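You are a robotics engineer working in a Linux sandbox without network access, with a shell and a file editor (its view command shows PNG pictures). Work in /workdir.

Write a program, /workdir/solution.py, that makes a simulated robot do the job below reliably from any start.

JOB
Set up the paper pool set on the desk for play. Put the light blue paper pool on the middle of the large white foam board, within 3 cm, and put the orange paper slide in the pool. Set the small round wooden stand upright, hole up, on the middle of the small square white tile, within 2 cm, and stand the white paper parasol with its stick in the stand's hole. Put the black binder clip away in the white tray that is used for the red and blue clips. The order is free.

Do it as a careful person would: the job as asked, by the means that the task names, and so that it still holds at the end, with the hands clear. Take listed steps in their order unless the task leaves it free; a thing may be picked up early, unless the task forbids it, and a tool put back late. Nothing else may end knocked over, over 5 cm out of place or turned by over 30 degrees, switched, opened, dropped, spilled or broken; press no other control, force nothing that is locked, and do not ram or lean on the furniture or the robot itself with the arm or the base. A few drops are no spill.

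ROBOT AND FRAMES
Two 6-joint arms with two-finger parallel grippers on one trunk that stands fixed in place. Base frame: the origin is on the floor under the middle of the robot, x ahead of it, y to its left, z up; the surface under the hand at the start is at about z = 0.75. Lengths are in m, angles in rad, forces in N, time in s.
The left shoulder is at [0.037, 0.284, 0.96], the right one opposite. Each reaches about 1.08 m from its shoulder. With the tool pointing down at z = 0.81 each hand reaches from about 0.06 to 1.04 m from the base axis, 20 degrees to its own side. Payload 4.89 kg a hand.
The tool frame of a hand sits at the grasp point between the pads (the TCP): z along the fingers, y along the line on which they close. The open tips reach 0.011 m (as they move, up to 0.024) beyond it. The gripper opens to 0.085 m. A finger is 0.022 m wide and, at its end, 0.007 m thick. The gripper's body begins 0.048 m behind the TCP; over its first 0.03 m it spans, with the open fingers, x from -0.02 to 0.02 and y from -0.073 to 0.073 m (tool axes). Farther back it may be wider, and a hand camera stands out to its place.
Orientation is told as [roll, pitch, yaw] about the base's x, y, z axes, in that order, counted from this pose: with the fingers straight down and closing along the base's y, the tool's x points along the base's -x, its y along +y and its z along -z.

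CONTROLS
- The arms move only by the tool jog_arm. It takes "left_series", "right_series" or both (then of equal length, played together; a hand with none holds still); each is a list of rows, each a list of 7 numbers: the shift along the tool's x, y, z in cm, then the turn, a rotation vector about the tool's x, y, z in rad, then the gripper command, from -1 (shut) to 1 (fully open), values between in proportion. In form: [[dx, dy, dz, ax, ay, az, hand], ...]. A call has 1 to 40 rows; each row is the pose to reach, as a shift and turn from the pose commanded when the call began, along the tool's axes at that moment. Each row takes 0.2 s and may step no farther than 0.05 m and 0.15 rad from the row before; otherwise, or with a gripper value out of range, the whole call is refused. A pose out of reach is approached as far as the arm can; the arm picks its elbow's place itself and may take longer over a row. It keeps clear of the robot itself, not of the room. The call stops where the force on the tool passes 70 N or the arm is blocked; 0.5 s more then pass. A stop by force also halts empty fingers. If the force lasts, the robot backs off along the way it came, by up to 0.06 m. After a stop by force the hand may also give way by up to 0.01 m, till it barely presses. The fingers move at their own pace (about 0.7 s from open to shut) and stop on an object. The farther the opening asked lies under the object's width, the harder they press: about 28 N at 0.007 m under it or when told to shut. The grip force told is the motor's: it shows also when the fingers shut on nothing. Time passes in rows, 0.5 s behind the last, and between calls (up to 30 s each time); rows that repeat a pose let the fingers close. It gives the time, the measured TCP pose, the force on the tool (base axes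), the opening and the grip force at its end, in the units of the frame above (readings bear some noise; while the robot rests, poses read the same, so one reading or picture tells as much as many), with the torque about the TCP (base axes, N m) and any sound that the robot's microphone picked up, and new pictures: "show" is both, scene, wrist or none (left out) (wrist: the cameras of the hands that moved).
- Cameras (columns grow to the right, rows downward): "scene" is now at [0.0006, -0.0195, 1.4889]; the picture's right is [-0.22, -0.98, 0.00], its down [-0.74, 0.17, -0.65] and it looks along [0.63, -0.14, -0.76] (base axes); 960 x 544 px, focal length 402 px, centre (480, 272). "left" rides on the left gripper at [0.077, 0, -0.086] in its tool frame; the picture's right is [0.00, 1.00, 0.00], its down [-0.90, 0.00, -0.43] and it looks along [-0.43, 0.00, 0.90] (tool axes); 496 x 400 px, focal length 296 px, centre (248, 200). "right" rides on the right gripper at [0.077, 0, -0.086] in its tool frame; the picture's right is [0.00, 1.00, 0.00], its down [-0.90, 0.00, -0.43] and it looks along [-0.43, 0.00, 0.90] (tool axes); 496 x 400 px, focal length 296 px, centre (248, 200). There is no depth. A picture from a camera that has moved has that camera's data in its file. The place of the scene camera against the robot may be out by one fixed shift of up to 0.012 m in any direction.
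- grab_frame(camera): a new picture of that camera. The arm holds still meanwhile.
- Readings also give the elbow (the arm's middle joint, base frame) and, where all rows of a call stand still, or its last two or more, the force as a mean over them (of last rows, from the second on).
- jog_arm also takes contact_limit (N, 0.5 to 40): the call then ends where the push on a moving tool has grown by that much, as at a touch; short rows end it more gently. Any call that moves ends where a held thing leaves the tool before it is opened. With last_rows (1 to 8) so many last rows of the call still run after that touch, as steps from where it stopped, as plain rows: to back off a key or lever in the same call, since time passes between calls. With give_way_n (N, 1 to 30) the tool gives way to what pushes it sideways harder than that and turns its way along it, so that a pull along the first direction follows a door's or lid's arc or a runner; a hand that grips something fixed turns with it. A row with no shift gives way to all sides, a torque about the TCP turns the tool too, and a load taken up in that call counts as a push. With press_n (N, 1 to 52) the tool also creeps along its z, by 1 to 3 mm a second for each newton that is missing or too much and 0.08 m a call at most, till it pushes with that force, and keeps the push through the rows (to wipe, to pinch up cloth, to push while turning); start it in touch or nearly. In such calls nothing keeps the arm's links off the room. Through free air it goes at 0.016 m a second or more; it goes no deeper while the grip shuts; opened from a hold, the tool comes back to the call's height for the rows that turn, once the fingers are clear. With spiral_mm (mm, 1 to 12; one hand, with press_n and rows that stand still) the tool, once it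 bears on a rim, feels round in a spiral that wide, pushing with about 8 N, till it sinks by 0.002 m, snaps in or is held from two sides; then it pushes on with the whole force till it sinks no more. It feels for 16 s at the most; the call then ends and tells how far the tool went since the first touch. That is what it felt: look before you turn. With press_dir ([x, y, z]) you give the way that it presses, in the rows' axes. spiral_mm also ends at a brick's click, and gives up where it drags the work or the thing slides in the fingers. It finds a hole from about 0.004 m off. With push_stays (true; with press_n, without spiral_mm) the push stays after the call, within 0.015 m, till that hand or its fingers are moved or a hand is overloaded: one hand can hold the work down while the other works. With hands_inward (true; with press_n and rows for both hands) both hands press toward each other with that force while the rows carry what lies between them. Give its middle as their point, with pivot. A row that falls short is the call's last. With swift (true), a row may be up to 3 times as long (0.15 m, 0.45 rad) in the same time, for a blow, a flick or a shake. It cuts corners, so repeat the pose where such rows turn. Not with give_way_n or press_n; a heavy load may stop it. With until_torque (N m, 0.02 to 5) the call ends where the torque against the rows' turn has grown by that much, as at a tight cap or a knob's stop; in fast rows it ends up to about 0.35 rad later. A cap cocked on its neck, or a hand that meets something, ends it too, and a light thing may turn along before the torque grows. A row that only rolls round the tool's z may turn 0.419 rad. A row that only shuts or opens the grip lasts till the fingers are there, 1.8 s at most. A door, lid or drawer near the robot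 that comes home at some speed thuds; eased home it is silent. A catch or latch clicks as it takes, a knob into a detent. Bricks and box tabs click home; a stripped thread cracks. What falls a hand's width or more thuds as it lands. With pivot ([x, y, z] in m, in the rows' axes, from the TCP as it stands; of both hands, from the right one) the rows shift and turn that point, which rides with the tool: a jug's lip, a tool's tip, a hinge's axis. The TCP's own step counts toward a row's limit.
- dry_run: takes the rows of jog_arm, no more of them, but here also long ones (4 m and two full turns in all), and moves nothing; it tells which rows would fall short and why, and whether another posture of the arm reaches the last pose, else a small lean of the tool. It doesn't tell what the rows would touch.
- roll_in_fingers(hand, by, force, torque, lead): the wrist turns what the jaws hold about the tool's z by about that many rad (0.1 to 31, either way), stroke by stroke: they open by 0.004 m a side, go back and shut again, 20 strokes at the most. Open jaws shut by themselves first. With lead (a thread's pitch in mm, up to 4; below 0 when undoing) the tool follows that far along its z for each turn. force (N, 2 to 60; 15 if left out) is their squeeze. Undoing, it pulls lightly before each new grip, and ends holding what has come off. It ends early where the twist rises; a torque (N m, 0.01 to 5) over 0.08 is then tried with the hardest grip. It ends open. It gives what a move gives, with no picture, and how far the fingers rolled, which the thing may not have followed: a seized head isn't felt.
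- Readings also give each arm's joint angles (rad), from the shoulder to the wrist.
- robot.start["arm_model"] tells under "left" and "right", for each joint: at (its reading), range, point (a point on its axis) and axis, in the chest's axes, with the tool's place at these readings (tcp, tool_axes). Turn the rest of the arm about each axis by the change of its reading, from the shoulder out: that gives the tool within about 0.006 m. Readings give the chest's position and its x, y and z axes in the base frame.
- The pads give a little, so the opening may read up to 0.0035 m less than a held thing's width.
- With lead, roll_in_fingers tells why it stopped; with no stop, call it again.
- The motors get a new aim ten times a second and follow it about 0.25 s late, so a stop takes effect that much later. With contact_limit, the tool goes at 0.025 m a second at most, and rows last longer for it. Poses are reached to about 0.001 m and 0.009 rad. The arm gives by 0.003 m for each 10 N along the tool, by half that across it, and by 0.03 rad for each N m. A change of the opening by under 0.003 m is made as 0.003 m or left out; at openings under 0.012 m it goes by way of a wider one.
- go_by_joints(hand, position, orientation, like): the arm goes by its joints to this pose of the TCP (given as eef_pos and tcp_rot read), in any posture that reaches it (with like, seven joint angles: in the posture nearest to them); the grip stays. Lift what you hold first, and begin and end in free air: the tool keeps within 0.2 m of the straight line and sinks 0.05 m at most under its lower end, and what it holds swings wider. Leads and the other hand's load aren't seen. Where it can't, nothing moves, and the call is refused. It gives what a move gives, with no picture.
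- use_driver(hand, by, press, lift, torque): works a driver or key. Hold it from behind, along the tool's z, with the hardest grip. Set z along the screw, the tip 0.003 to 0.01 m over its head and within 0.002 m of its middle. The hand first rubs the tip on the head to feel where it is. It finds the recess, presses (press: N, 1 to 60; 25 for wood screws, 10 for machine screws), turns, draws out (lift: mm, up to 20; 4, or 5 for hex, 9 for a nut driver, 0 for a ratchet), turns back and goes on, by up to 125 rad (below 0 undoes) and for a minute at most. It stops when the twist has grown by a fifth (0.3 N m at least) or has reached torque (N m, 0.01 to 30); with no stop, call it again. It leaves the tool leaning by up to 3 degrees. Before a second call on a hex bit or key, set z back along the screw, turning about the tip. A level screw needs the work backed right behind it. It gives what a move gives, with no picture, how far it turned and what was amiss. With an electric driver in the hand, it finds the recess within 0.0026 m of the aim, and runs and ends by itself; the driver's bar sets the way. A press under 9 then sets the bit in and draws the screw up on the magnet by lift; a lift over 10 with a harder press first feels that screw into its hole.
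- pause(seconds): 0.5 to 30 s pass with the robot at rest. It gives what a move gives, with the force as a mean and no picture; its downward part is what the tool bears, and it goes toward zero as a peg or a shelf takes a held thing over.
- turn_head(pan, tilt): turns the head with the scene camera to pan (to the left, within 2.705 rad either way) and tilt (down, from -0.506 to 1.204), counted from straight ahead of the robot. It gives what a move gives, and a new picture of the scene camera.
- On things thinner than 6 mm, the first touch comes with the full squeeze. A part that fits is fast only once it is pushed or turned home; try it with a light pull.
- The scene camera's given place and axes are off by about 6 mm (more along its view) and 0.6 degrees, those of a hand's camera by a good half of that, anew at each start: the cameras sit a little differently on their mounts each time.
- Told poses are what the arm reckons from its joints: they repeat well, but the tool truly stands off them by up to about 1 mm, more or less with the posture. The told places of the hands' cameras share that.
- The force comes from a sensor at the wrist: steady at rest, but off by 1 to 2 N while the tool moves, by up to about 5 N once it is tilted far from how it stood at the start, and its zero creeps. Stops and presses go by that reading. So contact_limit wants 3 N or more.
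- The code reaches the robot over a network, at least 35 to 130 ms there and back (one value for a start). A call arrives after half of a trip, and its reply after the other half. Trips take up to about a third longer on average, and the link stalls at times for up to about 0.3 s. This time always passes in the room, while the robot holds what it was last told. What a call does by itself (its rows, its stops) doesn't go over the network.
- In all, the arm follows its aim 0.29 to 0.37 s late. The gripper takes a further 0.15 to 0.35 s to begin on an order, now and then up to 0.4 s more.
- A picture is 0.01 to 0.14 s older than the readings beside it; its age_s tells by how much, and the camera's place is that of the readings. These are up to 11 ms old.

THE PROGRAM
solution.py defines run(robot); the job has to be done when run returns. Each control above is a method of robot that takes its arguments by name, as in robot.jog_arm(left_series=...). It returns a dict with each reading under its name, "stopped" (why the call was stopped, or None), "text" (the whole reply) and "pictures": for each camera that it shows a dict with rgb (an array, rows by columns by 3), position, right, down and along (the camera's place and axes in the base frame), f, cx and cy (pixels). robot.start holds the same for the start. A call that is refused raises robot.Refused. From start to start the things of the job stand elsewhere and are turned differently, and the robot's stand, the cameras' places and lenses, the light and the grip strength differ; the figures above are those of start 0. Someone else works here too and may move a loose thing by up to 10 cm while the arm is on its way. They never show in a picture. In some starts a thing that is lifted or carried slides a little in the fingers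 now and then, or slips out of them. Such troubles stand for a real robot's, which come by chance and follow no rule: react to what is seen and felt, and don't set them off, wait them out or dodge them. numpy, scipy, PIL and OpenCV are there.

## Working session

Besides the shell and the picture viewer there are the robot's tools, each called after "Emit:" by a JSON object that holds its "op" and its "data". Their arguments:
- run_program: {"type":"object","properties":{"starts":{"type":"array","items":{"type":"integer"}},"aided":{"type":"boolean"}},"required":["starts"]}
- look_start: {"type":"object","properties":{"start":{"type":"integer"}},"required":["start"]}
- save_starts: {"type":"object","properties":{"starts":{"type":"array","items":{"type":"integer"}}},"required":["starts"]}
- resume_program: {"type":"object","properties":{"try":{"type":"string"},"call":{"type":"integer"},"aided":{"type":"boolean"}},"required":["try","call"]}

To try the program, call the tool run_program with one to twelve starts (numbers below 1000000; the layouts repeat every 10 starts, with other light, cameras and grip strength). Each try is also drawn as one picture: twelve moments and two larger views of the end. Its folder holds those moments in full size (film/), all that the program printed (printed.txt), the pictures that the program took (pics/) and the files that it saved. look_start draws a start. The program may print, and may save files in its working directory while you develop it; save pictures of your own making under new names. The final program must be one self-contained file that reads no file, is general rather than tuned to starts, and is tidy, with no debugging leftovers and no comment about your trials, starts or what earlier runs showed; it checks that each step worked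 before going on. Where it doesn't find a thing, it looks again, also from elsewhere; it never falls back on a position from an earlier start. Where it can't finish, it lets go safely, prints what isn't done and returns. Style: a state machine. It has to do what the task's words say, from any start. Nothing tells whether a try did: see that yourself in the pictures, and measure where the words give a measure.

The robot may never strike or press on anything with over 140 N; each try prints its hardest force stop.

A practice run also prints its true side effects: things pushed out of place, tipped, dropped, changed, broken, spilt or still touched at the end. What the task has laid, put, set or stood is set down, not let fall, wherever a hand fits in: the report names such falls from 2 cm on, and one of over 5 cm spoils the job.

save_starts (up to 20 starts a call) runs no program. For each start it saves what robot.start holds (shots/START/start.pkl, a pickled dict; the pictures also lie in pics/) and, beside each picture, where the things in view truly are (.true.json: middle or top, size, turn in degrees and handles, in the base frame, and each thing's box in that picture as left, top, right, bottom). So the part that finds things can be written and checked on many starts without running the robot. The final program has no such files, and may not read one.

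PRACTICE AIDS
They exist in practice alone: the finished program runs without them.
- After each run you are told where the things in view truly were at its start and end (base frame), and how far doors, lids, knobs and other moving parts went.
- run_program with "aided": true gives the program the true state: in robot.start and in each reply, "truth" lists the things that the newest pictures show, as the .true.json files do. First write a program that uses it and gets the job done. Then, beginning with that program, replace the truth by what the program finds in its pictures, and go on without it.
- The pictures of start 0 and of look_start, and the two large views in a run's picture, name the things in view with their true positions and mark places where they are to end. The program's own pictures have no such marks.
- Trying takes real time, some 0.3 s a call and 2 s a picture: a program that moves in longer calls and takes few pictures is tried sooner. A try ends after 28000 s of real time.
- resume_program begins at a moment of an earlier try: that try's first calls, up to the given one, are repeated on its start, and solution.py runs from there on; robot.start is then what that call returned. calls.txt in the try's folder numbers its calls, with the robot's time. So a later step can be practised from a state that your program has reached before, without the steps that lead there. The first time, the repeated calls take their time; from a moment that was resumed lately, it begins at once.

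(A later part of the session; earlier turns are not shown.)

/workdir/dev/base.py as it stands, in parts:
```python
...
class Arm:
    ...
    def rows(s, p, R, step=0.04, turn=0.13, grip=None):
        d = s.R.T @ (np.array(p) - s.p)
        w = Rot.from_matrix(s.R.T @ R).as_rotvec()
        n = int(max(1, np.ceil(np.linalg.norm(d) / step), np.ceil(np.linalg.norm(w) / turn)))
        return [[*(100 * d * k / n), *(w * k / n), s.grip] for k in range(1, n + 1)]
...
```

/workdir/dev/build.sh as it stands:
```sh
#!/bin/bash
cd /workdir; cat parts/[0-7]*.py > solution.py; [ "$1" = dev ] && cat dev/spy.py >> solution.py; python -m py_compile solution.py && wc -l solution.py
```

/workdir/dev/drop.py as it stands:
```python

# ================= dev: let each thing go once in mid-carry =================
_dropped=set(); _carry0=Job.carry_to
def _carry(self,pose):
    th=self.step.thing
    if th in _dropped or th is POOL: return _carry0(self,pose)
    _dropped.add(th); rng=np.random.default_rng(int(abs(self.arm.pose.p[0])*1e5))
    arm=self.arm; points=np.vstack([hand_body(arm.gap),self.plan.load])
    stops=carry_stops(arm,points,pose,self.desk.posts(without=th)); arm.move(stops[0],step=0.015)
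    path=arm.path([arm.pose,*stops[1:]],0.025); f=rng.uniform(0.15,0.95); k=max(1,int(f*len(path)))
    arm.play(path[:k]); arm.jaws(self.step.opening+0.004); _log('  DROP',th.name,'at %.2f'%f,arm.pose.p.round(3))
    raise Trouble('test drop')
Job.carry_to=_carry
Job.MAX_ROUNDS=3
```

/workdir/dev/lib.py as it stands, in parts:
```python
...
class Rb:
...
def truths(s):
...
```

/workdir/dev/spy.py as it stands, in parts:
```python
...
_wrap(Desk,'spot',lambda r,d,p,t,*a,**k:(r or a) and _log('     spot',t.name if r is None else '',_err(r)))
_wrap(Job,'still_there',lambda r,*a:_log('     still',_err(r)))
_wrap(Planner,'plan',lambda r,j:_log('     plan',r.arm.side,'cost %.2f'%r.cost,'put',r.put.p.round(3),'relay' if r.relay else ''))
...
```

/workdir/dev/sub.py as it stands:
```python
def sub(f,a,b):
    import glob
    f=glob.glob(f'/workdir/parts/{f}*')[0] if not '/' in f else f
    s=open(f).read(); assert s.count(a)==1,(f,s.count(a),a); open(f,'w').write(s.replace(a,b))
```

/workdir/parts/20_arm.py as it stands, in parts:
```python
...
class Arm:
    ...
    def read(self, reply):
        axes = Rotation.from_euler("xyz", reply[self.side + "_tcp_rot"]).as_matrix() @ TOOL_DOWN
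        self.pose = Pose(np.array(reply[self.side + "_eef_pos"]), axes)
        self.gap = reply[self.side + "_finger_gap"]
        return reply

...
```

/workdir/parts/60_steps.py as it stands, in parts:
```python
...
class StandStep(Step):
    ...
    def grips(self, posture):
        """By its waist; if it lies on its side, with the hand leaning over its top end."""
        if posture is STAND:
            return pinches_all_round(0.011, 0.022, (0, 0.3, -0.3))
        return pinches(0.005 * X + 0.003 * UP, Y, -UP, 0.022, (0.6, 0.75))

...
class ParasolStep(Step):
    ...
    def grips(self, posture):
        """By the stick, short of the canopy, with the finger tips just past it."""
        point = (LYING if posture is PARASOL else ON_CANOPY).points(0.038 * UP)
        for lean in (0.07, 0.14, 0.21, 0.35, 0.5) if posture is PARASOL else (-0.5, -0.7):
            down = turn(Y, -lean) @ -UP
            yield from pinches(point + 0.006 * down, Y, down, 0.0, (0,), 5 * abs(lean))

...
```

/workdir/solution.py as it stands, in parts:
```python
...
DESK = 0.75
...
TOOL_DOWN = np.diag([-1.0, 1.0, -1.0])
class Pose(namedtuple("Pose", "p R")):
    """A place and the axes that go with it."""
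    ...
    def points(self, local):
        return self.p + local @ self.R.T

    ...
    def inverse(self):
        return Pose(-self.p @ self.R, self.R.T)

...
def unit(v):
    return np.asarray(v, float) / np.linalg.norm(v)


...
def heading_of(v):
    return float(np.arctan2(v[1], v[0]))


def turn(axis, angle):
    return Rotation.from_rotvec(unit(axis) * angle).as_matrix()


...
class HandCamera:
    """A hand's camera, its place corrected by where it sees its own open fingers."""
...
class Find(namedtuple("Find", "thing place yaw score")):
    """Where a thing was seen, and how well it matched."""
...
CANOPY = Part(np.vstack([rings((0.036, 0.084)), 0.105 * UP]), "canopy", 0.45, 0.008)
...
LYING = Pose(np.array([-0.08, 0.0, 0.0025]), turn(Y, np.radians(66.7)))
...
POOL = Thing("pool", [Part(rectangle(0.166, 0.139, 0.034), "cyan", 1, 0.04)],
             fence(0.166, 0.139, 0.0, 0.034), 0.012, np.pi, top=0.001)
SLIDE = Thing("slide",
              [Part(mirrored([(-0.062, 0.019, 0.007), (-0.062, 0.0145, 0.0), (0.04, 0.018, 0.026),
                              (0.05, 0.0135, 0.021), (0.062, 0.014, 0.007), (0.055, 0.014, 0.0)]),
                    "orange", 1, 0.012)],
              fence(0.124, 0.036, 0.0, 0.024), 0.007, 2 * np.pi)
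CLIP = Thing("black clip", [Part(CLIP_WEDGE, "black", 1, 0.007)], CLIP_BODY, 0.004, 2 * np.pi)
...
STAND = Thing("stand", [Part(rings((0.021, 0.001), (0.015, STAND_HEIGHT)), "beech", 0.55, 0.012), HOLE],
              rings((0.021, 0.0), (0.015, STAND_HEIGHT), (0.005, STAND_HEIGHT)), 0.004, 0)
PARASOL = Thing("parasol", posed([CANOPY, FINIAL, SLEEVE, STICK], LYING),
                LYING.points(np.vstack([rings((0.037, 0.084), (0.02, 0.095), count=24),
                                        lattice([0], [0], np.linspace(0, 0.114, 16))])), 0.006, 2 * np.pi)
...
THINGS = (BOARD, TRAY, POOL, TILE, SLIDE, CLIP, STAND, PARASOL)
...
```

```bash
cd /workdir; python - <<'E'
exec(open('dev/sub.py').read())
sub('60','else (-0.5, -0.7):','else (-0.25, -0.5, -0.7):')
sub('60','0.022, (0.6, 0.75))','0.022, (0.45, 0.6, 0.75))')
E
for s in 1 2; do python -W ignore dev/plan.py $s 0.08 fall | grep -E "FAIL|RELAY|stand"; done
```

```text
  stand      right cost 1.89 lean 26>66 twist -1.43>-0.91 clr  72  17 lift 0.022 bend 0.00 bad 0 t 0.0  
  parasol    right cost 3.26 lean 14>57 twist  0.99>-0.56 clr 139  67 lift 0.022 bend 0.00 bad 0 t 0.8 RELAY 
   FAIL no arm can move the stand from where it is (array([ 0.7417, -0.2269,  0.75  ]), np.float64(-0.01385562402104279))
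  parasol    right cost 4.17 lean 29>43 twist -0.72>-1.62 clr 112  36 lift 0.021 bend 0.00 bad 0 t 0.7 RELAY 
  stand      right cost 2.92 lean 26>66 twist  2.53> 0.40 clr  63  18 lift 0.020 bend 0.00 bad 0 t 0.0  
  parasol    right cost 3.76 lean 14>57 twist  2.67>-0.56 clr 208 146 lift 0.027 bend 0.00 bad 0 t 0.6 RELAY 
  stand      right cost 1.99 lean 26>66 twist  0.85> 0.56 clr  38  17 lift 0.021 bend 0.00 bad 0 t 0.0  
  parasol    right cost 4.13 lean 29>43 twist  0.80> 1.69 clr 230  33 lift 0.021 bend 0.00 bad 0 t 0.6 RELAY 
  stand      left  cost 1.79 lean 26>66 twist -0.58>-1.07 clr  17  19 lift 0.020 bend 0.07 bad 0 t 0.0  
   FAIL no arm can move the parasol from where it is (array([ 1.0135, -0.1868,  0.75  ]), 6.495984473243679)
  stand      right cost 2.93 lean 26>66 twist  1.69> 0.75 clr 139  17 lift 0.020 bend 0.00 bad 0 t 0.0  
  parasol    right cost 4.13 lean 29>43 twist  0.54> 1.84 clr 122  30 lift 0.020 bend 0.00 bad 0 t 0.5 RELAY 
  stand      right cost 1.80 lean 26>66 twist  1.02> 0.83 clr  29  17 lift 0.024 bend 0.00 bad 0 t 0.0  
   FAIL no arm can move the parasol from where it is (array([ 0.9585, -0.1992,  0.75  ]), 0.9060254579953777)
  stand      right cost 3.00 lean 43>49 twist  0.05> 1.63 clr  45  20 lift 0.022 bend 0.00 bad 0 t 0.0  
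   FAIL no arm can move the parasol from where it is (array([ 0.996 , -0.1594,  0.75  ]), 4.899119622255904)
  stand      right cost 1.67 lean 26>66 twist  0.82> 0.71 clr  50  17 lift 0.026 bend 0.00 bad 0 t 0.0  
  parasol    right cost 2.64 lean 14>57 twist -1.49>-1.52 clr 185  69 lift 0.020 bend 0.00 bad 0 t 0.5 RELAY 
  stand      right cost 1.95 lean 26>66 twist -1.63>-0.91 clr  85  17 lift 0.024 bend 0.00 bad 0 t 0.0  
  parasol    right cost 2.68 lean 14>57 twist  0.14>-1.43 clr 153  58 lift 0.022 bend 0.00 bad 0 t 0.5 RELAY 
  stand      right cost 1.98 lean 26>66 twist -1.33>-0.91 clr  32  17 lift 0.020 bend 0.00 bad 0 t 0.0  
  parasol    right cost 3.51 lean 14>57 twist  1.67>-0.56 clr 179  67 lift 0.023 bend 0.00 bad 0 t 0.5 RELAY 
  stand      right cost 2.07 lean 26>66 twist -0.09>-1.10 clr  61  19 lift 0.024 bend 0.00 bad 0 t 0.0  
   FAIL no arm can move the parasol from where it is (array([ 0.9455, -0.1588,  0.75  ]), 1.1988049090305906)
  stand      left  cost 1.79 lean 26>66 twist  0.32> 0.75 clr  60  17 lift 0.020 bend 0.00 bad 0 t 0.0  
  parasol    right cost 4.34 lean 29>43 twist  0.66> 1.75 clr 272  29 lift 0.020 bend 0.00 bad 0 t 0.7 RELAY 
  stand      right cost 2.44 lean 34>58 twist -1.87>-1.48 clr  37  18 lift 0.023 bend 0.00 bad 0 t 0.0  
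  parasol    right cost 3.28 lean 14>57 twist -2.39>-1.74 clr  78  26 lift 0.021 bend 0.00 bad 0 t 0.6 RELAY 
  stand      right cost 1.65 lean 26>66 twist -0.22>-0.42 clr  43  19 lift 0.020 bend 0.00 bad 0 t 0.0  
  parasol    right cost 3.10 lean 14>57 twist  1.18>-1.30 clr 287  50 lift 0.024 bend 0.00 bad 0 t 0.6 RELAY 
  stand      right cost 2.02 lean 26>66 twist  0.53>-1.11 clr  60  17 lift 0.020 bend 0.00 bad 0 t 0.0  
   FAIL no arm can move the parasol from where it is (array([ 0.9943, -0.1576,  0.75  ]), 0.8691862514237361)
  stand      right cost 1.64 lean 26>66 twist -0.64>-0.80 clr  58  17 lift 0.021 bend 0.00 bad 0 t 0.0  
   FAIL no arm can move the parasol from where it is (array([ 0.9278, -0.0946,  0.75  ]), 1.936205680238844)
  stand      right cost 2.15 lean 26>66 twist  0.19> 0.63 clr  60  17 lift 0.020 bend 0.00 bad 0 t 0.0  
   FAIL no arm can move the parasol from where it is (array([ 0.9968, -0.2666,  0.75  ]), 0.8361250036358576)
  stand      right cost 2.26 lean 26>66 twist -2.59>-0.80 clr  31  17 lift 0.022 bend 0.00 bad 0 t 0.0  
  parasol    right cost 3.99 lean 29>43 twist  1.04> 1.75 clr 286  29 lift 0.020 bend 0.00 bad 0 t 0.5 RELAY 
  stand      right cost 2.08 lean 26>66 twist  1.62> 0.71 clr  67  17 lift 0.022 bend 0.00 bad 0 t 0.0  
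  parasol    right cost 4.02 lean 29>43 twist -1.40>-1.54 clr 242  71 lift 0.021 bend 0.00 bad 0 t 0.5 RELAY 
```

```bash
cd /workdir; python - <<'E'
exec(open('dev/sub.py').read())
sub('60','0.022, (0.45, 0.6, 0.75))','0.022, (0.6, 0.75))')
E
dev/build.sh dev; cat dev/drop.py >> solution.py
```

```text
1418 solution.py
```

Emit:
{"op": "run_program", "data": {"starts": [2001,2002,2004,2007,2008,2003], "aided": true}}

```text
start 2001: the program crashed; ended at 42 s after 16 calls; force stops 0; side effects: none; picture: runs/010_start2001/film.png
truly, at the start (base frame, m): binder clip middle [0.751, 0.109, 0.758], turned -130.0 degrees; clip tray middle [0.417, -0.365, 0.761], turned 91.0 degrees; paper pool middle [0.911, 0.143, 0.767], turned -6.0 degrees; foam base board top [0.53, 0.05, 0.755], turned -90.0 degrees; paper slide middle [0.756, -0.037, 0.761], its own corners [[0.7, 0.008, 0.758], [0.685, -0.027, 0.758], [0.794, -0.068, 0.75], [0.805, -0.043, 0.75]], 75% lying open; wooden parasol stand middle [0.73, -0.306, 0.763], turned -106.0 degrees; drip tile middle [0.666, -0.174, 0.753], turned 39.0 degrees; paper parasol middle [0.862, -0.226, 0.774], turned -75.0 degrees; parasol stand hole top [0.73, -0.306, 0.754], turned -106.0 degrees; paper swim ring middle [0.685, -0.415, 0.75], its own corners [[0.674, -0.404, 0.75], [0.674, -0.426, 0.75], [0.696, -0.426, 0.75], [0.696, -0.404, 0.75]], 100% lying open; foam base board middle [0.53, 0.05, 0.752], turned -90.0 degrees; paper swim ring middle [0.68, -0.485, 0.75], its own corners [[0.669, -0.474, 0.75], [0.669, -0.496, 0.75], [0.691, -0.496, 0.75], [0.691, -0.475, 0.75]], 100% lying open; black binder clip jaw middle [0.752, 0.11, 0.758], turned to -0.0 degrees (shut 0.0, open 38.0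); hot glue rod middle [0.897, -0.602, 0.868], slid to 0.0 (shut 0.0, open 0.045); paper swim ring middle [0.793, -0.202, 0.75], its own corners [[0.782, -0.191, 0.75], [0.782, -0.213, 0.75], [0.804, -0.213, 0.75], [0.804, -0.191, 0.75]], 100% lying open; red binder clip jaw middle [0.42, -0.422, 0.762], turned to -0.0 degrees (shut 0.0, open 38.0)
truly, at the end (base frame, m): binder clip middle [0.751, 0.109, 0.758], turned -130.0 degrees; clip tray middle [0.417, -0.365, 0.761], turned 91.0 degrees; paper pool middle [0.911, 0.143, 0.767], turned -6.0 degrees; foam base board top [0.53, 0.05, 0.755], turned -90.0 degrees; paper slide middle [0.756, -0.037, 0.761], its own corners [[0.7, 0.008, 0.758], [0.685, -0.027, 0.758], [0.794, -0.068, 0.75], [0.805, -0.043, 0.75]], 75% lying open; wooden parasol stand middle [0.73, -0.306, 0.763], turned -106.0 degrees; drip tile middle [0.666, -0.174, 0.753], turned 39.0 degrees; paper parasol middle [0.862, -0.226, 0.774], turned -75.0 degrees; parasol stand hole top [0.73, -0.306, 0.754], turned -106.0 degrees; desk lamp middle [1.135, 0.21, 1.084], turned -90.0 degrees; coloured pencil middle [0.961, 0.001, 0.753], turned 3.0 degrees; coloured pencil middle [0.962, -0.007, 0.753], turned 3.0 degrees; craft paper sheet middle [0.762, 0.385, 0.75], its own corners [[0.661, 0.464, 0.75], [0.653, 0.316, 0.75], [0.863, 0.305, 0.75], [0.871, 0.453, 0.75]], 100% lying open; coloured pencil middle [0.963, -0.014, 0.753], turned 3.0 degrees; pen pot middle [1.165, 0.165, 0.799], turned -90.0 degrees; coloured pencil middle [0.962, -0.022, 0.753], turned 3.0 degrees
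truly, parts that move: black binder clip jaw turns from 0 (shut) to 38 (open) degrees: -0 at the start, -0 to -0 on the way, -0 at the end; hot glue rod slides from 0 (shut) to 45 (open) mm: 0 at the start, 0 to 0 on the way, 0 at the end; red binder clip jaw turns from 0 (shut) to 38 (open) degrees: -0 at the start, -0 to -0 on the way, -0 at the end; blue binder clip jaw turns from 0 (shut) to 38 (open) degrees: -0 at the start, -0 to -0 on the way, -0 at the end; blue binder clip upper wire turns from 0 (shut) to 160 (open) degrees: -0 at the start, -0 to -0 on the way, -0 at the end; blue binder clip lower wire turns from 0 (shut) to 160 (open) degrees: -0 at the start, -0 to -0 on the way, -0 at the end; red binder clip lower wire turns from 0 (shut) to 160 (open) degrees: -0 at the start, -0 to -0 on the way, -0 at the end; black binder clip upper wire turns from 0 (shut) to 160 (open) degrees: -0 at the start, -0 to -0 on the way, -0 at the end
Traceback (most recent call last):
  File "solution.py", line 1418, in run
    t0=_tm.time(); job=_S['job']=Job(_W(robot)); _log('cam shifts',[(a.camera.shift*1000).round(1) for a in job.arms]); job.run(); _log('END real %.0f s, calls %d'%(_tm.time()-t0,_S['n']))
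                                                                                                                        ~~~~~~~^^
  File "solution.py", line 1131, in run
    state = getattr(self, state.name.lower())()
  File "solution.py", line 1394, in g
    try: r=f(*a,**k)
           ~^^^^^^^^
  File "solution.py", line 1283, in pick
    self.desk.finds[thing] = self.still_there(needed=0.5)
                             ~~~~~~~~~~~~~~~~^^^^^^^^^^^^
  File "solution.py", line 1398, in g
    if after: after(r,*a,**k)
              ~~~~~^^^^^^^^^^
TypeError: <lambda>() got an unexpected keyword argument 'needed'

start 2002: the program crashed; ended at 39 s after 16 calls; force stops 0; side effects: none; picture: runs/010_start2002/film.png
truly, at the start (base frame, m): binder clip middle [0.681, 0.189, 0.758], turned -104.0 degrees; clip tray middle [0.539, -0.328, 0.761], turned -3.0 degrees; paper pool middle [0.91, 0.256, 0.767], turned 33.0 degrees; foam base board top [0.53, 0.15, 0.755], turned -90.0 degrees; paper slide middle [0.756, 0.063, 0.761], its own corners [[0.7, 0.108, 0.758], [0.685, 0.073, 0.758], [0.794, 0.032, 0.75], [0.805, 0.057, 0.75]], 75% lying open; wooden parasol stand middle [0.733, -0.017, 0.763], turned -70.0 degrees; drip tile middle [0.438, -0.103, 0.753], turned -35.0 degrees; paper parasol middle [0.862, -0.126, 0.774], turned -75.0 degrees; parasol stand hole top [0.733, -0.017, 0.754], turned -70.0 degrees; red binder clip upper wire middle [0.49, -0.325, 0.77], turned to -0.0 degrees (shut 0.0, open 160.0); blue binder clip upper wire middle [0.57, -0.331, 0.77], turned to -0.0 degrees (shut 0.0, open 160.0); red binder clip jaw middle [0.482, -0.326, 0.762], turned to -0.0 degrees (shut 0.0, open 38.0); blue binder clip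 jaw middle [0.562, -0.327, 0.762], turned to -0.0 degrees (shut 0.0, open 38.0); binder clip middle [0.484, -0.326, 0.762], turned 11.0 degrees; red binder clip lower wire middle [0.496, -0.324, 0.755], turned to -0.0 degrees (shut 0.0, open 160.0); foam base board middle [0.53, 0.15, 0.752], turned -90.0 degrees
truly, at the end (base frame, m): binder clip middle [0.681, 0.189, 0.758], turned -104.0 degrees; clip tray middle [0.539, -0.328, 0.761], turned -3.0 degrees; paper pool middle [0.91, 0.256, 0.767], turned 33.0 degrees; foam base board top [0.53, 0.15, 0.755], turned -90.0 degrees; paper slide middle [0.756, 0.063, 0.761], its own corners [[0.7, 0.108, 0.758], [0.685, 0.073, 0.758], [0.794, 0.032, 0.75], [0.805, 0.057, 0.75]], 75% lying open; wooden parasol stand middle [0.733, -0.017, 0.763], turned -70.0 degrees; drip tile middle [0.438, -0.103, 0.753], turned -35.0 degrees; paper parasol middle [0.862, -0.126, 0.774], turned -75.0 degrees; parasol stand hole top [0.733, -0.017, 0.754], turned -70.0 degrees; craft paper sheet middle [0.762, 0.485, 0.75], its own corners [[0.661, 0.564, 0.75], [0.653, 0.416, 0.75], [0.863, 0.405, 0.75], [0.871, 0.553, 0.75]], 100% lying open; black binder clip jaw middle [0.682, 0.191, 0.758], turned to -0.0 degrees (shut 0.0, open 38.0); coloured pencil middle [0.961, 0.101, 0.753], turned 3.0 degrees; coloured pencil middle [0.962, 0.093, 0.753], turned 3.0 degrees; coloured pencil middle [0.963, 0.086, 0.753], turned 3.0 degrees; coloured pencil middle [0.962, 0.078, 0.753], turned 3.0 degrees; coloured pencil middle [0.958, 0.068, 0.753], turned 5.0 degrees
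truly, parts that move: red binder clip upper wire turns from 0 (shut) to 160 (open) degrees: -0 at the start, -0 to -0 on the way, -0 at the end; blue binder clip upper wire turns from 0 (shut) to 160 (open) degrees: -0 at the start, -0 to -0 on the way, -0 at the end; red binder clip jaw turns from 0 (shut) to 38 (open) degrees: -0 at the start, -0 to -0 on the way, -0 at the end; blue binder clip jaw turns from 0 (shut) to 38 (open) degrees: -0 at the start, -0 to -0 on the way, -0 at the end; red binder clip lower wire turns from 0 (shut) to 160 (open) degrees: -0 at the start, -0 to -0 on the way, -0 at the end; black binder clip upper wire turns from 0 (shut) to 160 (open) degrees: -0 at the start, -0 to -0 on the way, -0 at the end; black binder clip jaw turns from 0 (shut) to 38 (open) degrees: -0 at the start, -0 to -0 on the way, -0 at the end; black binder clip lower wire turns from 0 (shut) to 160 (open) degrees: -0 at the start, -0 to -0 on the way, -0 at the end
Traceback (most recent call last):
  File "solution.py", line 1418, in run
    t0=_tm.time(); job=_S['job']=Job(_W(robot)); _log('cam shifts',[(a.camera.shift*1000).round(1) for a in job.arms]); job.run(); _log('END real %.0f s, calls %d'%(_tm.time()-t0,_S['n']))
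                                                                                                                        ~~~~~~~^^
  File "solution.py", line 1131, in run
    state = getattr(self, state.name.lower())()
  File "solution.py", line 1394, in g
    try: r=f(*a,**k)
           ~^^^^^^^^
  File "solution.py", line 1283, in pick
    self.desk.finds[thing] = self.still_there(needed=0.5)
                             ~~~~~~~~~~~~~~~~^^^^^^^^^^^^
  File "solution.py", line 1398, in g
    if after: after(r,*a,**k)
              ~~~~~^^^^^^^^^^
TypeError: <lambda>() got an unexpected keyword argument 'needed'

start 2004: the program crashed; ended at 38 s after 16 calls; force stops 0; side effects: none; picture: runs/010_start2004/film.png
truly, at the start (base frame, m): binder clip middle [0.879, 0.051, 0.758], turned -147.0 degrees; clip tray middle [0.538, -0.283, 0.761], turned -22.0 degrees; paper pool middle [0.802, 0.209, 0.767], turned -23.0 degrees; foam base board top [0.58, 0.1, 0.755], turned -90.0 degrees; paper slide middle [0.806, 0.013, 0.761], its own corners [[0.75, 0.058, 0.758], [0.735, 0.023, 0.758], [0.844, -0.018, 0.75], [0.855, 0.007, 0.75]], 75% lying open; wooden parasol stand middle [0.734, -0.057, 0.763], turned 96.0 degrees; drip tile middle [0.495, -0.089, 0.753], turned -86.0 degrees; paper parasol middle [0.912, -0.176, 0.774], turned -75.0 degrees; parasol stand hole top [0.734, -0.057, 0.754], turned 96.0 degrees; blue binder clip upper wire middle [0.567, -0.295, 0.77], turned to -0.0 degrees (shut 0.0, open 160.0); blue binder clip jaw middle [0.56, -0.29, 0.762], turned to -0.0 degrees (shut 0.0, open 38.0); binder clip middle [0.562, -0.291, 0.762], turned -43.0 degrees; blue binder clip lower wire middle [0.571, -0.299, 0.755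], turned to -0.0 degrees (shut 0.0, open 160.0); foam base board middle [0.58, 0.1, 0.752], turned -90.0 degrees; red binder clip jaw middle [0.484, -0.263, 0.762], turned to -0.0 degrees (shut 0.0, open 38.0); paper swim ring middle [0.735, -0.365, 0.75], its own corners [[0.724, -0.354, 0.75], [0.724, -0.376, 0.75], [0.746, -0.376, 0.75], [0.746, -0.354, 0.75]], 100% lying open
truly, at the end (base frame, m): binder clip middle [0.879, 0.051, 0.758], turned -147.0 degrees; clip tray middle [0.538, -0.283, 0.761], turned -22.0 degrees; paper pool middle [0.864, 0.186, 0.767], turned -19.0 degrees; foam base board top [0.58, 0.1, 0.755], turned -90.0 degrees; paper slide middle [0.806, 0.013, 0.761], its own corners [[0.75, 0.058, 0.758], [0.735, 0.023, 0.758], [0.844, -0.018, 0.75], [0.855, 0.007, 0.75]], 75% lying open; wooden parasol stand middle [0.734, -0.057, 0.763], turned 96.0 degrees; drip tile middle [0.495, -0.089, 0.753], turned -86.0 degrees; paper parasol middle [0.912, -0.176, 0.774], turned -75.0 degrees; parasol stand hole top [0.734, -0.057, 0.754], turned 96.0 degrees; foam base board middle [0.58, 0.1, 0.752], turned -90.0 degrees; coloured pencil middle [1.011, 0.051, 0.753], turned 3.0 degrees; coloured pencil middle [1.012, 0.043, 0.753], turned 3.0 degrees; coloured pencil middle [1.013, 0.036, 0.753], turned 3.0 degrees; coloured pencil middle [1.012, 0.028, 0.753], turned 3.0 degrees; coloured pencil middle [1.008, 0.018, 0.753], turned 5.0 degrees; coloured pencil middle [1.002, -0.006, 0.753], turned 4.0 degrees
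truly, parts that move: blue binder clip upper wire turns from 0 (shut) to 160 (open) degrees: -0 at the start, -0 to -0 on the way, -0 at the end; blue binder clip jaw turns from 0 (shut) to 38 (open) degrees: -0 at the start, -0 to -0 on the way, -0 at the end; blue binder clip lower wire turns from 0 (shut) to 160 (open) degrees: -0 at the start, -0 to -0 on the way, -0 at the end; red binder clip jaw turns from 0 (shut) to 38 (open) degrees: -0 at the start, -0 to -0 on the way, -0 at the end; red binder clip upper wire turns from 0 (shut) to 160 (open) degrees: -0 at the start, -0 to -0 on the way, -0 at the end; red binder clip lower wire turns from 0 (shut) to 160 (open) degrees: -0 at the start, -0 to -0 on the way, -0 at the end; black binder clip lower wire turns from 0 (shut) to 160 (open) degrees: -0 at the start, -0 to -0 on the way, -0 at the end; black binder clip jaw turns from 0 (shut) to 38 (open) degrees: -0 at the start, -0 to -0 on the way, -0 at the end
Traceback (most recent call last):
  File "solution.py", line 1418, in run
    t0=_tm.time(); job=_S['job']=Job(_W(robot)); _log('cam shifts',[(a.camera.shift*1000).round(1) for a in job.arms]); job.run(); _log('END real %.0f s, calls %d'%(_tm.time()-t0,_S['n']))
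                                                                                                                        ~~~~~~~^^
  File "solution.py", line 1131, in run
    state = getattr(self, state.name.lower())()
  File "solution.py", line 1394, in g
    try: r=f(*a,**k)
           ~^^^^^^^^
  File "solution.py", line 1283, in pick
    self.desk.finds[thing] = self.still_there(needed=0.5)
                             ~~~~~~~~~~~~~~~~^^^^^^^^^^^^
  File "solution.py", line 1398, in g
    if after: after(r,*a,**k)
              ~~~~~^^^^^^^^^^
TypeError: <lambda>() got an unexpected keyword argument 'needed'

start 2007: the program crashed; ended at 41 s after 16 calls; force stops 0; side effects: none; picture: runs/010_start2007/film.png
truly, at the start (base frame, m): binder clip middle [0.781, -0.252, 0.758], turned -170.0 degrees; clip tray middle [0.558, -0.388, 0.761], turned 51.0 degrees; paper pool middle [0.846, 0.147, 0.767], turned -125.0 degrees; foam base board top [0.58, 0.05, 0.755], turned -90.0 degrees; paper slide middle [0.806, -0.037, 0.761], its own corners [[0.75, 0.008, 0.758], [0.735, -0.027, 0.758], [0.844, -0.068, 0.75], [0.855, -0.043, 0.75]], 75% lying open; wooden parasol stand middle [0.754, -0.333, 0.763], turned -161.0 degrees; drip tile middle [0.751, -0.121, 0.753], turned 166.0 degrees; paper parasol middle [0.912, -0.226, 0.774], turned -75.0 degrees; parasol stand hole top [0.754, -0.333, 0.754], turned -161.0 degrees; red binder clip upper wire middle [0.527, -0.425, 0.77], turned to -0.0 degrees (shut 0.0, open 160.0); blue binder clip upper wire middle [0.578, -0.364, 0.77], turned to -0.0 degrees (shut 0.0, open 160.0); foam base board middle [0.58, 0.05, 0.752], turned -90.0 degrees; blue binder clip jaw middle [0.571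, -0.369, 0.762], turned to -0.0 degrees (shut 0.0, open 38.0); red binder clip jaw middle [0.523, -0.433, 0.762], turned to -0.0 degrees (shut 0.0, open 38.0); binder clip middle [0.524, -0.431, 0.762], turned 65.0 degrees; red binder clip lower wire middle [0.529, -0.42, 0.755], turned to -0.0 degrees (shut 0.0, open 160.0)
truly, at the end (base frame, m): binder clip middle [0.781, -0.252, 0.758], turned -170.0 degrees; clip tray middle [0.558, -0.388, 0.761], turned 51.0 degrees; paper pool middle [0.846, 0.147, 0.767], turned -125.0 degrees; foam base board top [0.58, 0.05, 0.755], turned -90.0 degrees; paper slide middle [0.806, -0.037, 0.761], its own corners [[0.75, 0.008, 0.758], [0.735, -0.027, 0.758], [0.844, -0.068, 0.75], [0.855, -0.043, 0.75]], 75% lying open; wooden parasol stand middle [0.754, -0.333, 0.763], turned -161.0 degrees; drip tile middle [0.751, -0.121, 0.753], turned 166.0 degrees; paper parasol middle [0.912, -0.226, 0.774], turned -75.0 degrees; parasol stand hole top [0.754, -0.333, 0.754], turned -161.0 degrees; craft paper sheet middle [0.812, 0.385, 0.75], its own corners [[0.711, 0.464, 0.75], [0.703, 0.317, 0.75], [0.913, 0.306, 0.75], [0.921, 0.453, 0.75]], 100% lying open; foam base board middle [0.58, 0.05, 0.752], turned -90.0 degrees; coloured pencil middle [1.011, 0.001, 0.753], turned 3.0 degrees; coloured pencil middle [1.012, -0.006, 0.753], turned 3.0 degrees; red binder clip jaw middle [0.523, -0.433, 0.762], turned to -0.0 degrees (shut 0.0, open 38.0); red binder clip upper wire middle [0.527, -0.425, 0.77], turned to -0.0 degrees (shut 0.0, open 160.0); coloured pencil middle [1.013, -0.014, 0.753], turned 3.0 degrees
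truly, parts that move: red binder clip upper wire turns from 0 (shut) to 160 (open) degrees: -0 at the start, -0 to -0 on the way, -0 at the end; blue binder clip upper wire turns from 0 (shut) to 160 (open) degrees: -0 at the start, -0 to -0 on the way, -0 at the end; blue binder clip jaw turns from 0 (shut) to 38 (open) degrees: -0 at the start, -0 to -0 on the way, -0 at the end; red binder clip jaw turns from 0 (shut) to 38 (open) degrees: -0 at the start, -0 to -0 on the way, -0 at the end; red binder clip lower wire turns from 0 (shut) to 160 (open) degrees: -0 at the start, -0 to -0 on the way, -0 at the end; black binder clip jaw turns from 0 (shut) to 38 (open) degrees: -0 at the start, -0 to -0 on the way, -0 at the end; blue binder clip lower wire turns from 0 (shut) to 160 (open) degrees: -0 at the start, -0 to -0 on the way, -0 at the end; black binder clip upper wire turns from 0 (shut) to 160 (open) degrees: -0 at the start, -0 to -0 on the way, -0 at the end
Traceback (most recent call last):
  File "solution.py", line 1418, in run
    t0=_tm.time(); job=_S['job']=Job(_W(robot)); _log('cam shifts',[(a.camera.shift*1000).round(1) for a in job.arms]); job.run(); _log('END real %.0f s, calls %d'%(_tm.time()-t0,_S['n']))
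                                                                                                                        ~~~~~~~^^
  File "solution.py", line 1131, in run
    state = getattr(self, state.name.lower())()
  File "solution.py", line 1394, in g
    try: r=f(*a,**k)
           ~^^^^^^^^
  File "solution.py", line 1283, in pick
    self.desk.finds[thing] = self.still_there(needed=0.5)
                             ~~~~~~~~~~~~~~~~^^^^^^^^^^^^
  File "solution.py", line 1398, in g
    if after: after(r,*a,**k)
              ~~~~~^^^^^^^^^^
TypeError: <lambda>() got an unexpected keyword argument 'needed'

start 2008: the program crashed; ended at 39 s after 16 calls; force stops 0; side effects: none; picture: runs/010_start2008/film.png
truly, at the start (base frame, m): clip tray middle [0.464, -0.14, 0.761], turned -76.0 degrees; paper pool middle [0.812, 0.278, 0.767], turned 92.0 degrees; foam base board top [0.53, 0.15, 0.755], turned -90.0 degrees; paper slide middle [0.756, 0.063, 0.761], its own corners [[0.7, 0.108, 0.758], [0.685, 0.073, 0.758], [0.794, 0.032, 0.75], [0.805, 0.057, 0.75]], 75% lying open; wooden parasol stand middle [0.651, -0.16, 0.763], turned 92.0 degrees; drip tile middle [0.594, -0.254, 0.753], turned -172.0 degrees; paper parasol middle [0.862, -0.126, 0.774], turned -75.0 degrees; parasol stand hole top [0.651, -0.16, 0.754], turned 92.0 degrees; blue binder clip upper wire middle [0.471, -0.171, 0.77], turned to -0.0 degrees (shut 0.0, open 160.0); blue binder clip jaw middle [0.472, -0.162, 0.762], turned to -0.0 degrees (shut 0.0, open 38.0); binder clip middle [0.472, -0.164, 0.762], turned -97.0 degrees; blue binder clip lower wire middle [0.47, -0.176, 0.755], turned to -0.0 degrees (shut 0.0, open 160.0); red binder clip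 upper wire middle [0.453, -0.093, 0.77], turned to -0.0 degrees (shut 0.0, open 160.0); foam base board middle [0.53, 0.15, 0.752], turned -90.0 degrees; red binder clip jaw middle [0.449, -0.085, 0.762], turned to -0.0 degrees (shut 0.0, open 38.0); red binder clip lower wire middle [0.455, -0.098, 0.755], turned to -0.0 degrees (shut 0.0, open 160.0)
truly, at the end (base frame, m): clip tray middle [0.464, -0.14, 0.761], turned -76.0 degrees; paper pool middle [0.812, 0.278, 0.767], turned 92.0 degrees; foam base board top [0.53, 0.15, 0.755], turned -90.0 degrees; paper slide middle [0.756, 0.063, 0.761], its own corners [[0.7, 0.108, 0.758], [0.685, 0.073, 0.758], [0.794, 0.032, 0.75], [0.805, 0.057, 0.75]], 75% lying open; wooden parasol stand middle [0.651, -0.16, 0.763], turned 92.0 degrees; drip tile middle [0.594, -0.254, 0.753], turned -172.0 degrees; paper parasol middle [0.862, -0.126, 0.774], turned -75.0 degrees; parasol stand hole top [0.651, -0.16, 0.754], turned 92.0 degrees; craft paper sheet middle [0.762, 0.485, 0.75], its own corners [[0.661, 0.564, 0.75], [0.653, 0.416, 0.75], [0.863, 0.405, 0.75], [0.871, 0.553, 0.75]], 100% lying open; foam base board middle [0.53, 0.15, 0.752], turned -90.0 degrees; coloured pencil middle [0.961, 0.101, 0.753], turned 3.0 degrees; coloured pencil middle [0.962, 0.093, 0.753], turned 3.0 degrees; coloured pencil middle [0.963, 0.086, 0.753], turned 3.0 degrees; coloured pencil middle [0.962, 0.078, 0.753], turned 3.0 degrees; coloured pencil middle [0.958, 0.068, 0.753], turned 5.0 degrees; coloured pencil middle [0.965, 0.061, 0.753], turned 5.0 degrees
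truly, parts that move: blue binder clip upper wire turns from 0 (shut) to 160 (open) degrees: -0 at the start, -0 to -0 on the way, -0 at the end; blue binder clip jaw turns from 0 (shut) to 38 (open) degrees: -0 at the start, -0 to -0 on the way, -0 at the end; blue binder clip lower wire turns from 0 (shut) to 160 (open) degrees: -0 at the start, -0 to -0 on the way, -0 at the end; red binder clip upper wire turns from 0 (shut) to 160 (open) degrees: -0 at the start, -0 to -0 on the way, -0 at the end; red binder clip jaw turns from 0 (shut) to 38 (open) degrees: -0 at the start, -0 to -0 on the way, -0 at the end; red binder clip lower wire turns from 0 (shut) to 160 (open) degrees: -0 at the start, -0 to -0 on the way, -0 at the end; black binder clip upper wire turns from 0 (shut) to 160 (open) degrees: -0 at the start, -0 to -0 on the way, -0 at the end; black binder clip jaw turns from 0 (shut) to 38 (open) degrees: -0 at the start, -0 to -0 on the way, -0 at the end
Traceback (most recent call last):
  File "solution.py", line 1418, in run
    t0=_tm.time(); job=_S['job']=Job(_W(robot)); _log('cam shifts',[(a.camera.shift*1000).round(1) for a in job.arms]); job.run(); _log('END real %.0f s, calls %d'%(_tm.time()-t0,_S['n']))
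                                                                                                                        ~~~~~~~^^
  File "solution.py", line 1131, in run
    state = getattr(self, state.name.lower())()
  File "solution.py", line 1394, in g
    try: r=f(*a,**k)
           ~^^^^^^^^
  File "solution.py", line 1283, in pick
    self.desk.finds[thing] = self.still_there(needed=0.5)
                             ~~~~~~~~~~~~~~~~^^^^^^^^^^^^
  File "solution.py", line 1398, in g
    if after: after(r,*a,**k)
              ~~~~~^^^^^^^^^^
TypeError: <lambda>() got an unexpected keyword argument 'needed'

start 2003: the program crashed; ended at 39 s after 16 calls; force stops 0; side effects: none; picture: runs/010_start2003/film.png
truly, at the start (base frame, m): clip tray middle [0.492, -0.45, 0.761], turned 82.0 degrees; paper pool middle [0.92, 0.213, 0.767], turned 168.0 degrees; foam base board top [0.53, 0.1, 0.755], turned -90.0 degrees; paper slide middle [0.756, 0.013, 0.761], its own corners [[0.7, 0.058, 0.758], [0.685, 0.023, 0.758], [0.794, -0.018, 0.75], [0.805, 0.007, 0.75]], 75% lying open; wooden parasol stand middle [0.722, -0.273, 0.763], turned 113.0 degrees; drip tile middle [0.676, -0.1, 0.753], turned 104.0 degrees; paper parasol middle [0.862, -0.176, 0.774], turned -75.0 degrees; parasol stand hole top [0.722, -0.273, 0.754], turned 113.0 degrees; paper swim ring middle [0.685, -0.365, 0.75], its own corners [[0.674, -0.354, 0.75], [0.674, -0.376, 0.75], [0.696, -0.376, 0.75], [0.696, -0.354, 0.75]], 100% lying open; black binder clip upper wire middle [0.678, 0.118, 0.766], turned to -0.0 degrees (shut 0.0, open 160.0); black binder clip jaw middle [0.67, 0.12, 0.758], turned to -0.0 degrees (shut 0.0, open 38.0); foam base board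 middle [0.53, 0.1, 0.752], turned -90.0 degrees; paper swim ring middle [0.68, -0.435, 0.75], its own corners [[0.669, -0.424, 0.75], [0.669, -0.446, 0.75], [0.691, -0.446, 0.75], [0.691, -0.425, 0.75]], 100% lying open; paper swim ring middle [0.793, -0.152, 0.75], its own corners [[0.782, -0.141, 0.75], [0.782, -0.163, 0.75], [0.804, -0.163, 0.75], [0.804, -0.141, 0.75]], 100% lying open; paper air bed middle [0.796, -0.148, 0.75], its own corners [[0.78, -0.144, 0.75], [0.786, -0.162, 0.75], [0.816, -0.151, 0.75], [0.81, -0.134, 0.75]], 100% lying open; blue binder clip jaw middle [0.493, -0.427, 0.762], turned to -0.0 degrees (shut 0.0, open 38.0)
truly, at the end (base frame, m): clip tray middle [0.492, -0.45, 0.761], turned 82.0 degrees; paper pool middle [0.92, 0.213, 0.767], turned 168.0 degrees; foam base board top [0.53, 0.1, 0.755], turned -90.0 degrees; paper slide middle [0.756, 0.013, 0.761], its own corners [[0.7, 0.058, 0.758], [0.685, 0.023, 0.758], [0.794, -0.018, 0.75], [0.805, 0.007, 0.75]], 75% lying open; wooden parasol stand middle [0.722, -0.273, 0.763], turned 113.0 degrees; drip tile middle [0.676, -0.1, 0.753], turned 104.0 degrees; paper parasol middle [0.862, -0.176, 0.774], turned -75.0 degrees; parasol stand hole top [0.722, -0.273, 0.754], turned 113.0 degrees; coloured pencil middle [0.961, 0.051, 0.753], turned 3.0 degrees; coloured pencil middle [0.962, 0.043, 0.753], turned 3.0 degrees; coloured pencil middle [0.963, 0.036, 0.753], turned 3.0 degrees; coloured pencil middle [0.962, 0.028, 0.753], turned 3.0 degrees; coloured pencil middle [0.958, 0.018, 0.753], turned 5.0 degrees; coloured pencil middle [0.965, 0.011, 0.753], turned 5.0 degrees; coloured pencil middle [0.961, 0.003, 0.753], turned 4.0 degrees; coloured pencil middle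 [0.952, -0.006, 0.753], turned 4.0 degrees
truly, parts that move: black binder clip upper wire turns from 0 (shut) to 160 (open) degrees: -0 at the start, -0 to -0 on the way, -0 at the end; black binder clip jaw turns from 0 (shut) to 38 (open) degrees: -0 at the start, -0 to -0 on the way, -0 at the end; blue binder clip jaw turns from 0 (shut) to 38 (open) degrees: -0 at the start, -0 to -0 on the way, -0 at the end; blue binder clip upper wire turns from 0 (shut) to 160 (open) degrees: -0 at the start, -0 to -0 on the way, -0 at the end; blue binder clip lower wire turns from 0 (shut) to 160 (open) degrees: -0 at the start, -0 to -0 on the way, -0 at the end; red binder clip upper wire turns from 0 (shut) to 160 (open) degrees: -0 at the start, -0 to -0 on the way, -0 at the end; red binder clip lower wire turns from 0 (shut) to 160 (open) degrees: -0 at the start, -0 to -0 on the way, -0 at the end; black binder clip lower wire turns from 0 (shut) to 160 (open) degrees: -0 at the start, -0 to -0 on the way, -0 at the end
Traceback (most recent call last):
  File "solution.py", line 1418, in run
    t0=_tm.time(); job=_S['job']=Job(_W(robot)); _log('cam shifts',[(a.camera.shift*1000).round(1) for a in job.arms]); job.run(); _log('END real %.0f s, calls %d'%(_tm.time()-t0,_S['n']))
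                                                                                                                        ~~~~~~~^^
  File "solution.py", line 1131, in run
    state = getattr(self, state.name.lower())()
  File "solution.py", line 1394, in g
    try: r=f(*a,**k)
           ~^^^^^^^^
  File "solution.py", line 1283, in pick
    self.desk.finds[thing] = self.still_there(needed=0.5)
                             ~~~~~~~~~~~~~~~~^^^^^^^^^^^^
  File "solution.py", line 1398, in g
    if after: after(r,*a,**k)
              ~~~~~^^^^^^^^^^
TypeError: <lambda>() got an unexpected keyword argument 'needed'
```

```bash
cd /workdir; sed -i "s/_wrap(Job,'still_there',lambda r,\*a:/_wrap(Job,'still_there',lambda r,*a,**k:/" dev/spy.py
cat > dev/mock.py <<'E'
# mock.py n_runs noise : runs solution.py against a kinematic fake world with random failures; looks for crashes
import sys,os,io,contextlib,traceback,collections
exec(open('dev/lib.py').read())
src=open('solution.py').read(); G={'__name__':'sol'}; os.makedirs('/tmp/mock',exist_ok=True)
TR={s:{k.name:(v.place,v.yaw) for k,v in truths(s).items()} for s in range(10)}; ST={s:Rb(s).start for s in range(10)}
os.chdir('/tmp/mock'); exec(compile(src,'/workdir/solution.py','exec'),G); globals().update({k:v for k,v in G.items() if not k.startswith('__')})
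HELD={'pool':.0015,'slide':.0011,'black clip':.032,'stand':.022,'parasol':.0032}
class Refused(Exception): pass
class Fake:
    Refused=Refused
    def __init__(s,n,rng,p):
        s.start=ST[n]; s.rng,s.p=rng,p; s.n=0; s.hold={}; s.standing=False
        s.w={t:Find(t,TR[n][t.name][0].copy(),TR[n][t.name][1],0.8) for t in THINGS}
        s.st={k:v for k,v in s.start.items() if k!='pictures'}
    def bad(s,k=1): return s.rng.random()<s.p*k
    def pose(s,h): return Pose(np.array(s.st[h+'_eef_pos']),Rotation.from_euler('xyz',s.st[h+'_tcp_rot']).as_matrix()@TOOL_DOWN)
    def drop(s,h,fell):
        t,rel=s.hold.pop(h); P=s.pose(h)@rel
        if t is PARASOL and not fell and (P@LYING).R[2,2]>0.95: s.standing=True; return
        po=t.postures[s.rng.integers(len(t.postures))] if fell else t
        if abs(P.R[2,2])<0.9: P=P@s.w[t].thing.righting.inverse()
        s.w[t]=Find(po,np.r_[P.p[:2]+fell*s.rng.normal(0,0.02,2),DESK],heading_of(P.R[:,0])+fell*s.rng.normal(),0.8)
    def jog_arm(s,contact_limit=None,**k):
        s.n+=1; assert s.n<6000,'endless'
        (key,rows),=k.items(); h=key.split('_')[0]; P=s.pose(h); stop=None; last=(np.zeros(3),Rotation.identity())
        assert 1<=len(rows)<=40
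        for r in rows:
            cur=(np.array(r[:3])/100,Rotation.from_rotvec(r[3:6]))
            if np.linalg.norm(cur[0]-last[0])>0.05 or (last[1].inv()*cur[1]).magnitude()>0.15: STAT['REFUSED step']+=1; raise Refused('row too long %.3f %.3f'%(np.linalg.norm(cur[0]-last[0]),(last[1].inv()*cur[1]).magnitude()))
            last=cur
        r=rows[-1]; slip=h in s.hold and s.bad()
        if slip or s.bad(0.3 if contact_limit else 0.03): r=rows[s.rng.integers(len(rows))]; stop='stopped'
        Q=P@Pose(np.array(r[:3])/100,Rotation.from_rotvec(r[3:6]).as_matrix())
        s.st[h+'_eef_pos']=list(Q.p); s.st[h+'_tcp_rot']=list(Rotation.from_matrix(Q.R@TOOL_DOWN.T).as_euler('xyz'))
        gap=(r[6]+1)/2*.085
        if h in s.hold and (slip or gap>0): s.drop(h,slip)
        if gap==0 and h not in s.hold and s.st[h+'_finger_gap']>0.019 and not slip and not s.bad():
            t=min((POOL,SLIDE,CLIP,STAND,PARASOL),key=lambda t:np.linalg.norm(s.w[t].body-Q.points(np.array([0,0,.02])),axis=1).min()-0.005*(t is SLIDE))
            s.hold[h]=(t,Q.inverse()@s.w[t].pose)
        s.st[h+'_finger_gap']=HELD[s.hold[h][0].name] if h in s.hold else gap
        return dict(s.st,stopped=stop,text='',clock=s.n)
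    def grab_frame(s,camera): s.n+=1; return {'pictures':{camera:None},'clock':s.n}
class Pic:
    def hide(s,c): pass
    def values(s,name,p): return np.full(len(p),{'pale':1-W.bad(),'coloured':float(len(p)>100)*(np.arange(len(p))%20==0)}.get(name,0.0),float)
def f_search(p,t,area,z):
    f=W.w.get(t.kind)
    if not f or f.thing is not t or W.bad(2) or (t.kind is PARASOL and W.standing) or not ((f.place[:2]>area[0])&(f.place[:2]<area[1])).all(): return []
    return [f._replace(place=np.r_[f.place[:2],z],score=0.4 if W.bad(2) else 0.8)]
def f_sight(p,parts,o,reach):
    fit=0.1 if W.bad(0.3) else 0.7
    if parts[0] is CANOPY: fit=0.7*(W.standing and not W.bad(2))
    return np.eye(3)[:2]@turn(unit(W.rng.normal(size=3)),1),W.rng.normal(0,0.0005,2),fit
G['search']=f_search; G['refine']=lambda p,t,pl,y,*a:Find(t,pl,y,0.1 if W.bad(0.5) else 0.8); G['wires_behind']=lambda p,f:f; G['sight']=f_sight
HandCamera.__init__=lambda c,a:(setattr(c,'arm',a),setattr(c,'shift',np.zeros(3)))[0]; HandCamera.correct=lambda c,s:Pic()
STAT=collections.Counter()
for k in range(int(sys.argv[1])):
    W=Fake(k%10,np.random.default_rng(k+int(sys.argv[3]) if len(sys.argv)>3 else k),float(sys.argv[2])); out=io.StringIO()
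    try:
        with contextlib.redirect_stdout(out): G['run'](W)
    except Exception: print('CRASH',k); traceback.print_exc(limit=-3)
    L=out.getvalue().splitlines(); STAT['all done' if sum(l.startswith('done') for l in L)==5 else 'not all']+=1; STAT['still holding']+=bool(W.hold)
    for l in L:
        if not l.startswith('done'): STAT[l[:70]]+=1
for k,v in sorted(STAT.items()): print(v,k)
E
dev/build.sh dev; cat dev/drop.py >> solution.py; time python dev/mock.py 10 0.0
```

```text
1418 solution.py
4 CARRY: test drop
1 INSERT: the parasol sits too far askew in the fingers
10 all done
0 still holding
real	0m25.640s
user	0m25.517s
sys	0m0.196s
```

```bash
cd /workdir; dev/build.sh; (time python dev/mock.py 40 0.05 > /tmp/m1.txt 2>&1 &  python dev/mock.py 25 0.15 100 > /tmp/m2.txt 2>&1; wait); cat /tmp/m1.txt; echo; grep -vE "^[0-9]+ (PICK|CARRY|INSERT|INSPECT|SET_DOWN)" /tmp/m2.txt
```

```text
1357 solution.py
1 CARRY: the foam board is no longer where it was seen
11 CARRY: the left arm did not arrive: stopped
4 CARRY: the pool is no longer where it was seen
13 CARRY: the right arm did not arrive: stopped
2 CARRY: the tile is no longer where it was seen
1 CARRY: the tray is no longer where it was seen
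1 INSERT: the left arm did not arrive: stopped
9 INSERT: the parasol is not seen in the fingers
3 INSERT: the right arm did not arrive: stopped
1 INSERT: the stand is no longer where it was seen
1 INSPECT: the right arm did not arrive: stopped
1 NOT done: stand the parasol in the stand's hole
7 PICK: no arm can move the parasol from where it is
4 PICK: the fingers met something on the way to the black clip
4 PICK: the fingers met something on the way to the parasol
3 PICK: the fingers met something on the way to the pool
3 PICK: the fingers met something on the way to the slide
2 PICK: the fingers met something on the way to the stand
2 PICK: the jaws did not take the black clip
5 PICK: the jaws did not take the parasol
8 PICK: the jaws did not take the pool
1 PICK: the jaws did not take the slide
6 PICK: the jaws did not take the stand
1 PICK: the left arm did not arrive: stopped
5 PICK: the parasol is no longer where it was seen
2 PICK: the parasol was not found
6 PICK: the pool is no longer where it was seen
2 PICK: the right arm did not arrive: stopped
8 PICK: the slide is no longer where it was seen
3 PICK: the stand is no longer where it was seen
2 RECOVER: the left arm did not arrive: stopped
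1 RECOVER: the right arm did not arrive: stopped
1 SET_DOWN: the black clip met something above its place
1 SET_DOWN: the pool met something above its place
1 SET_DOWN: the slide met something above its place
2 SET_DOWN: the stand met something above its place
1 SURVEY: the right arm did not arrive: stopped
39 all done
1 not all
0 still holding

4 NOT done: put the black clip in the tray
3 NOT done: put the pool on the middle of the board
4 NOT done: put the slide in the pool
5 NOT done: set the stand upright on the middle of the tile
9 NOT done: stand the parasol in the stand's hole
6 RECOVER: the left arm did not arrive: stopped
10 RECOVER: the right arm did not arrive: stopped
1 SURVEY: the left arm did not arrive: stopped
11 all done
14 not all
0 still holding
real	1m45.038s
user	1m44.261s
sys	0m0.079s
```

```bash
cd /workdir; dev/build.sh dev; cat dev/drop.py >> solution.py; rm -rf runs/010_*
```

```text
1418 solution.py
```

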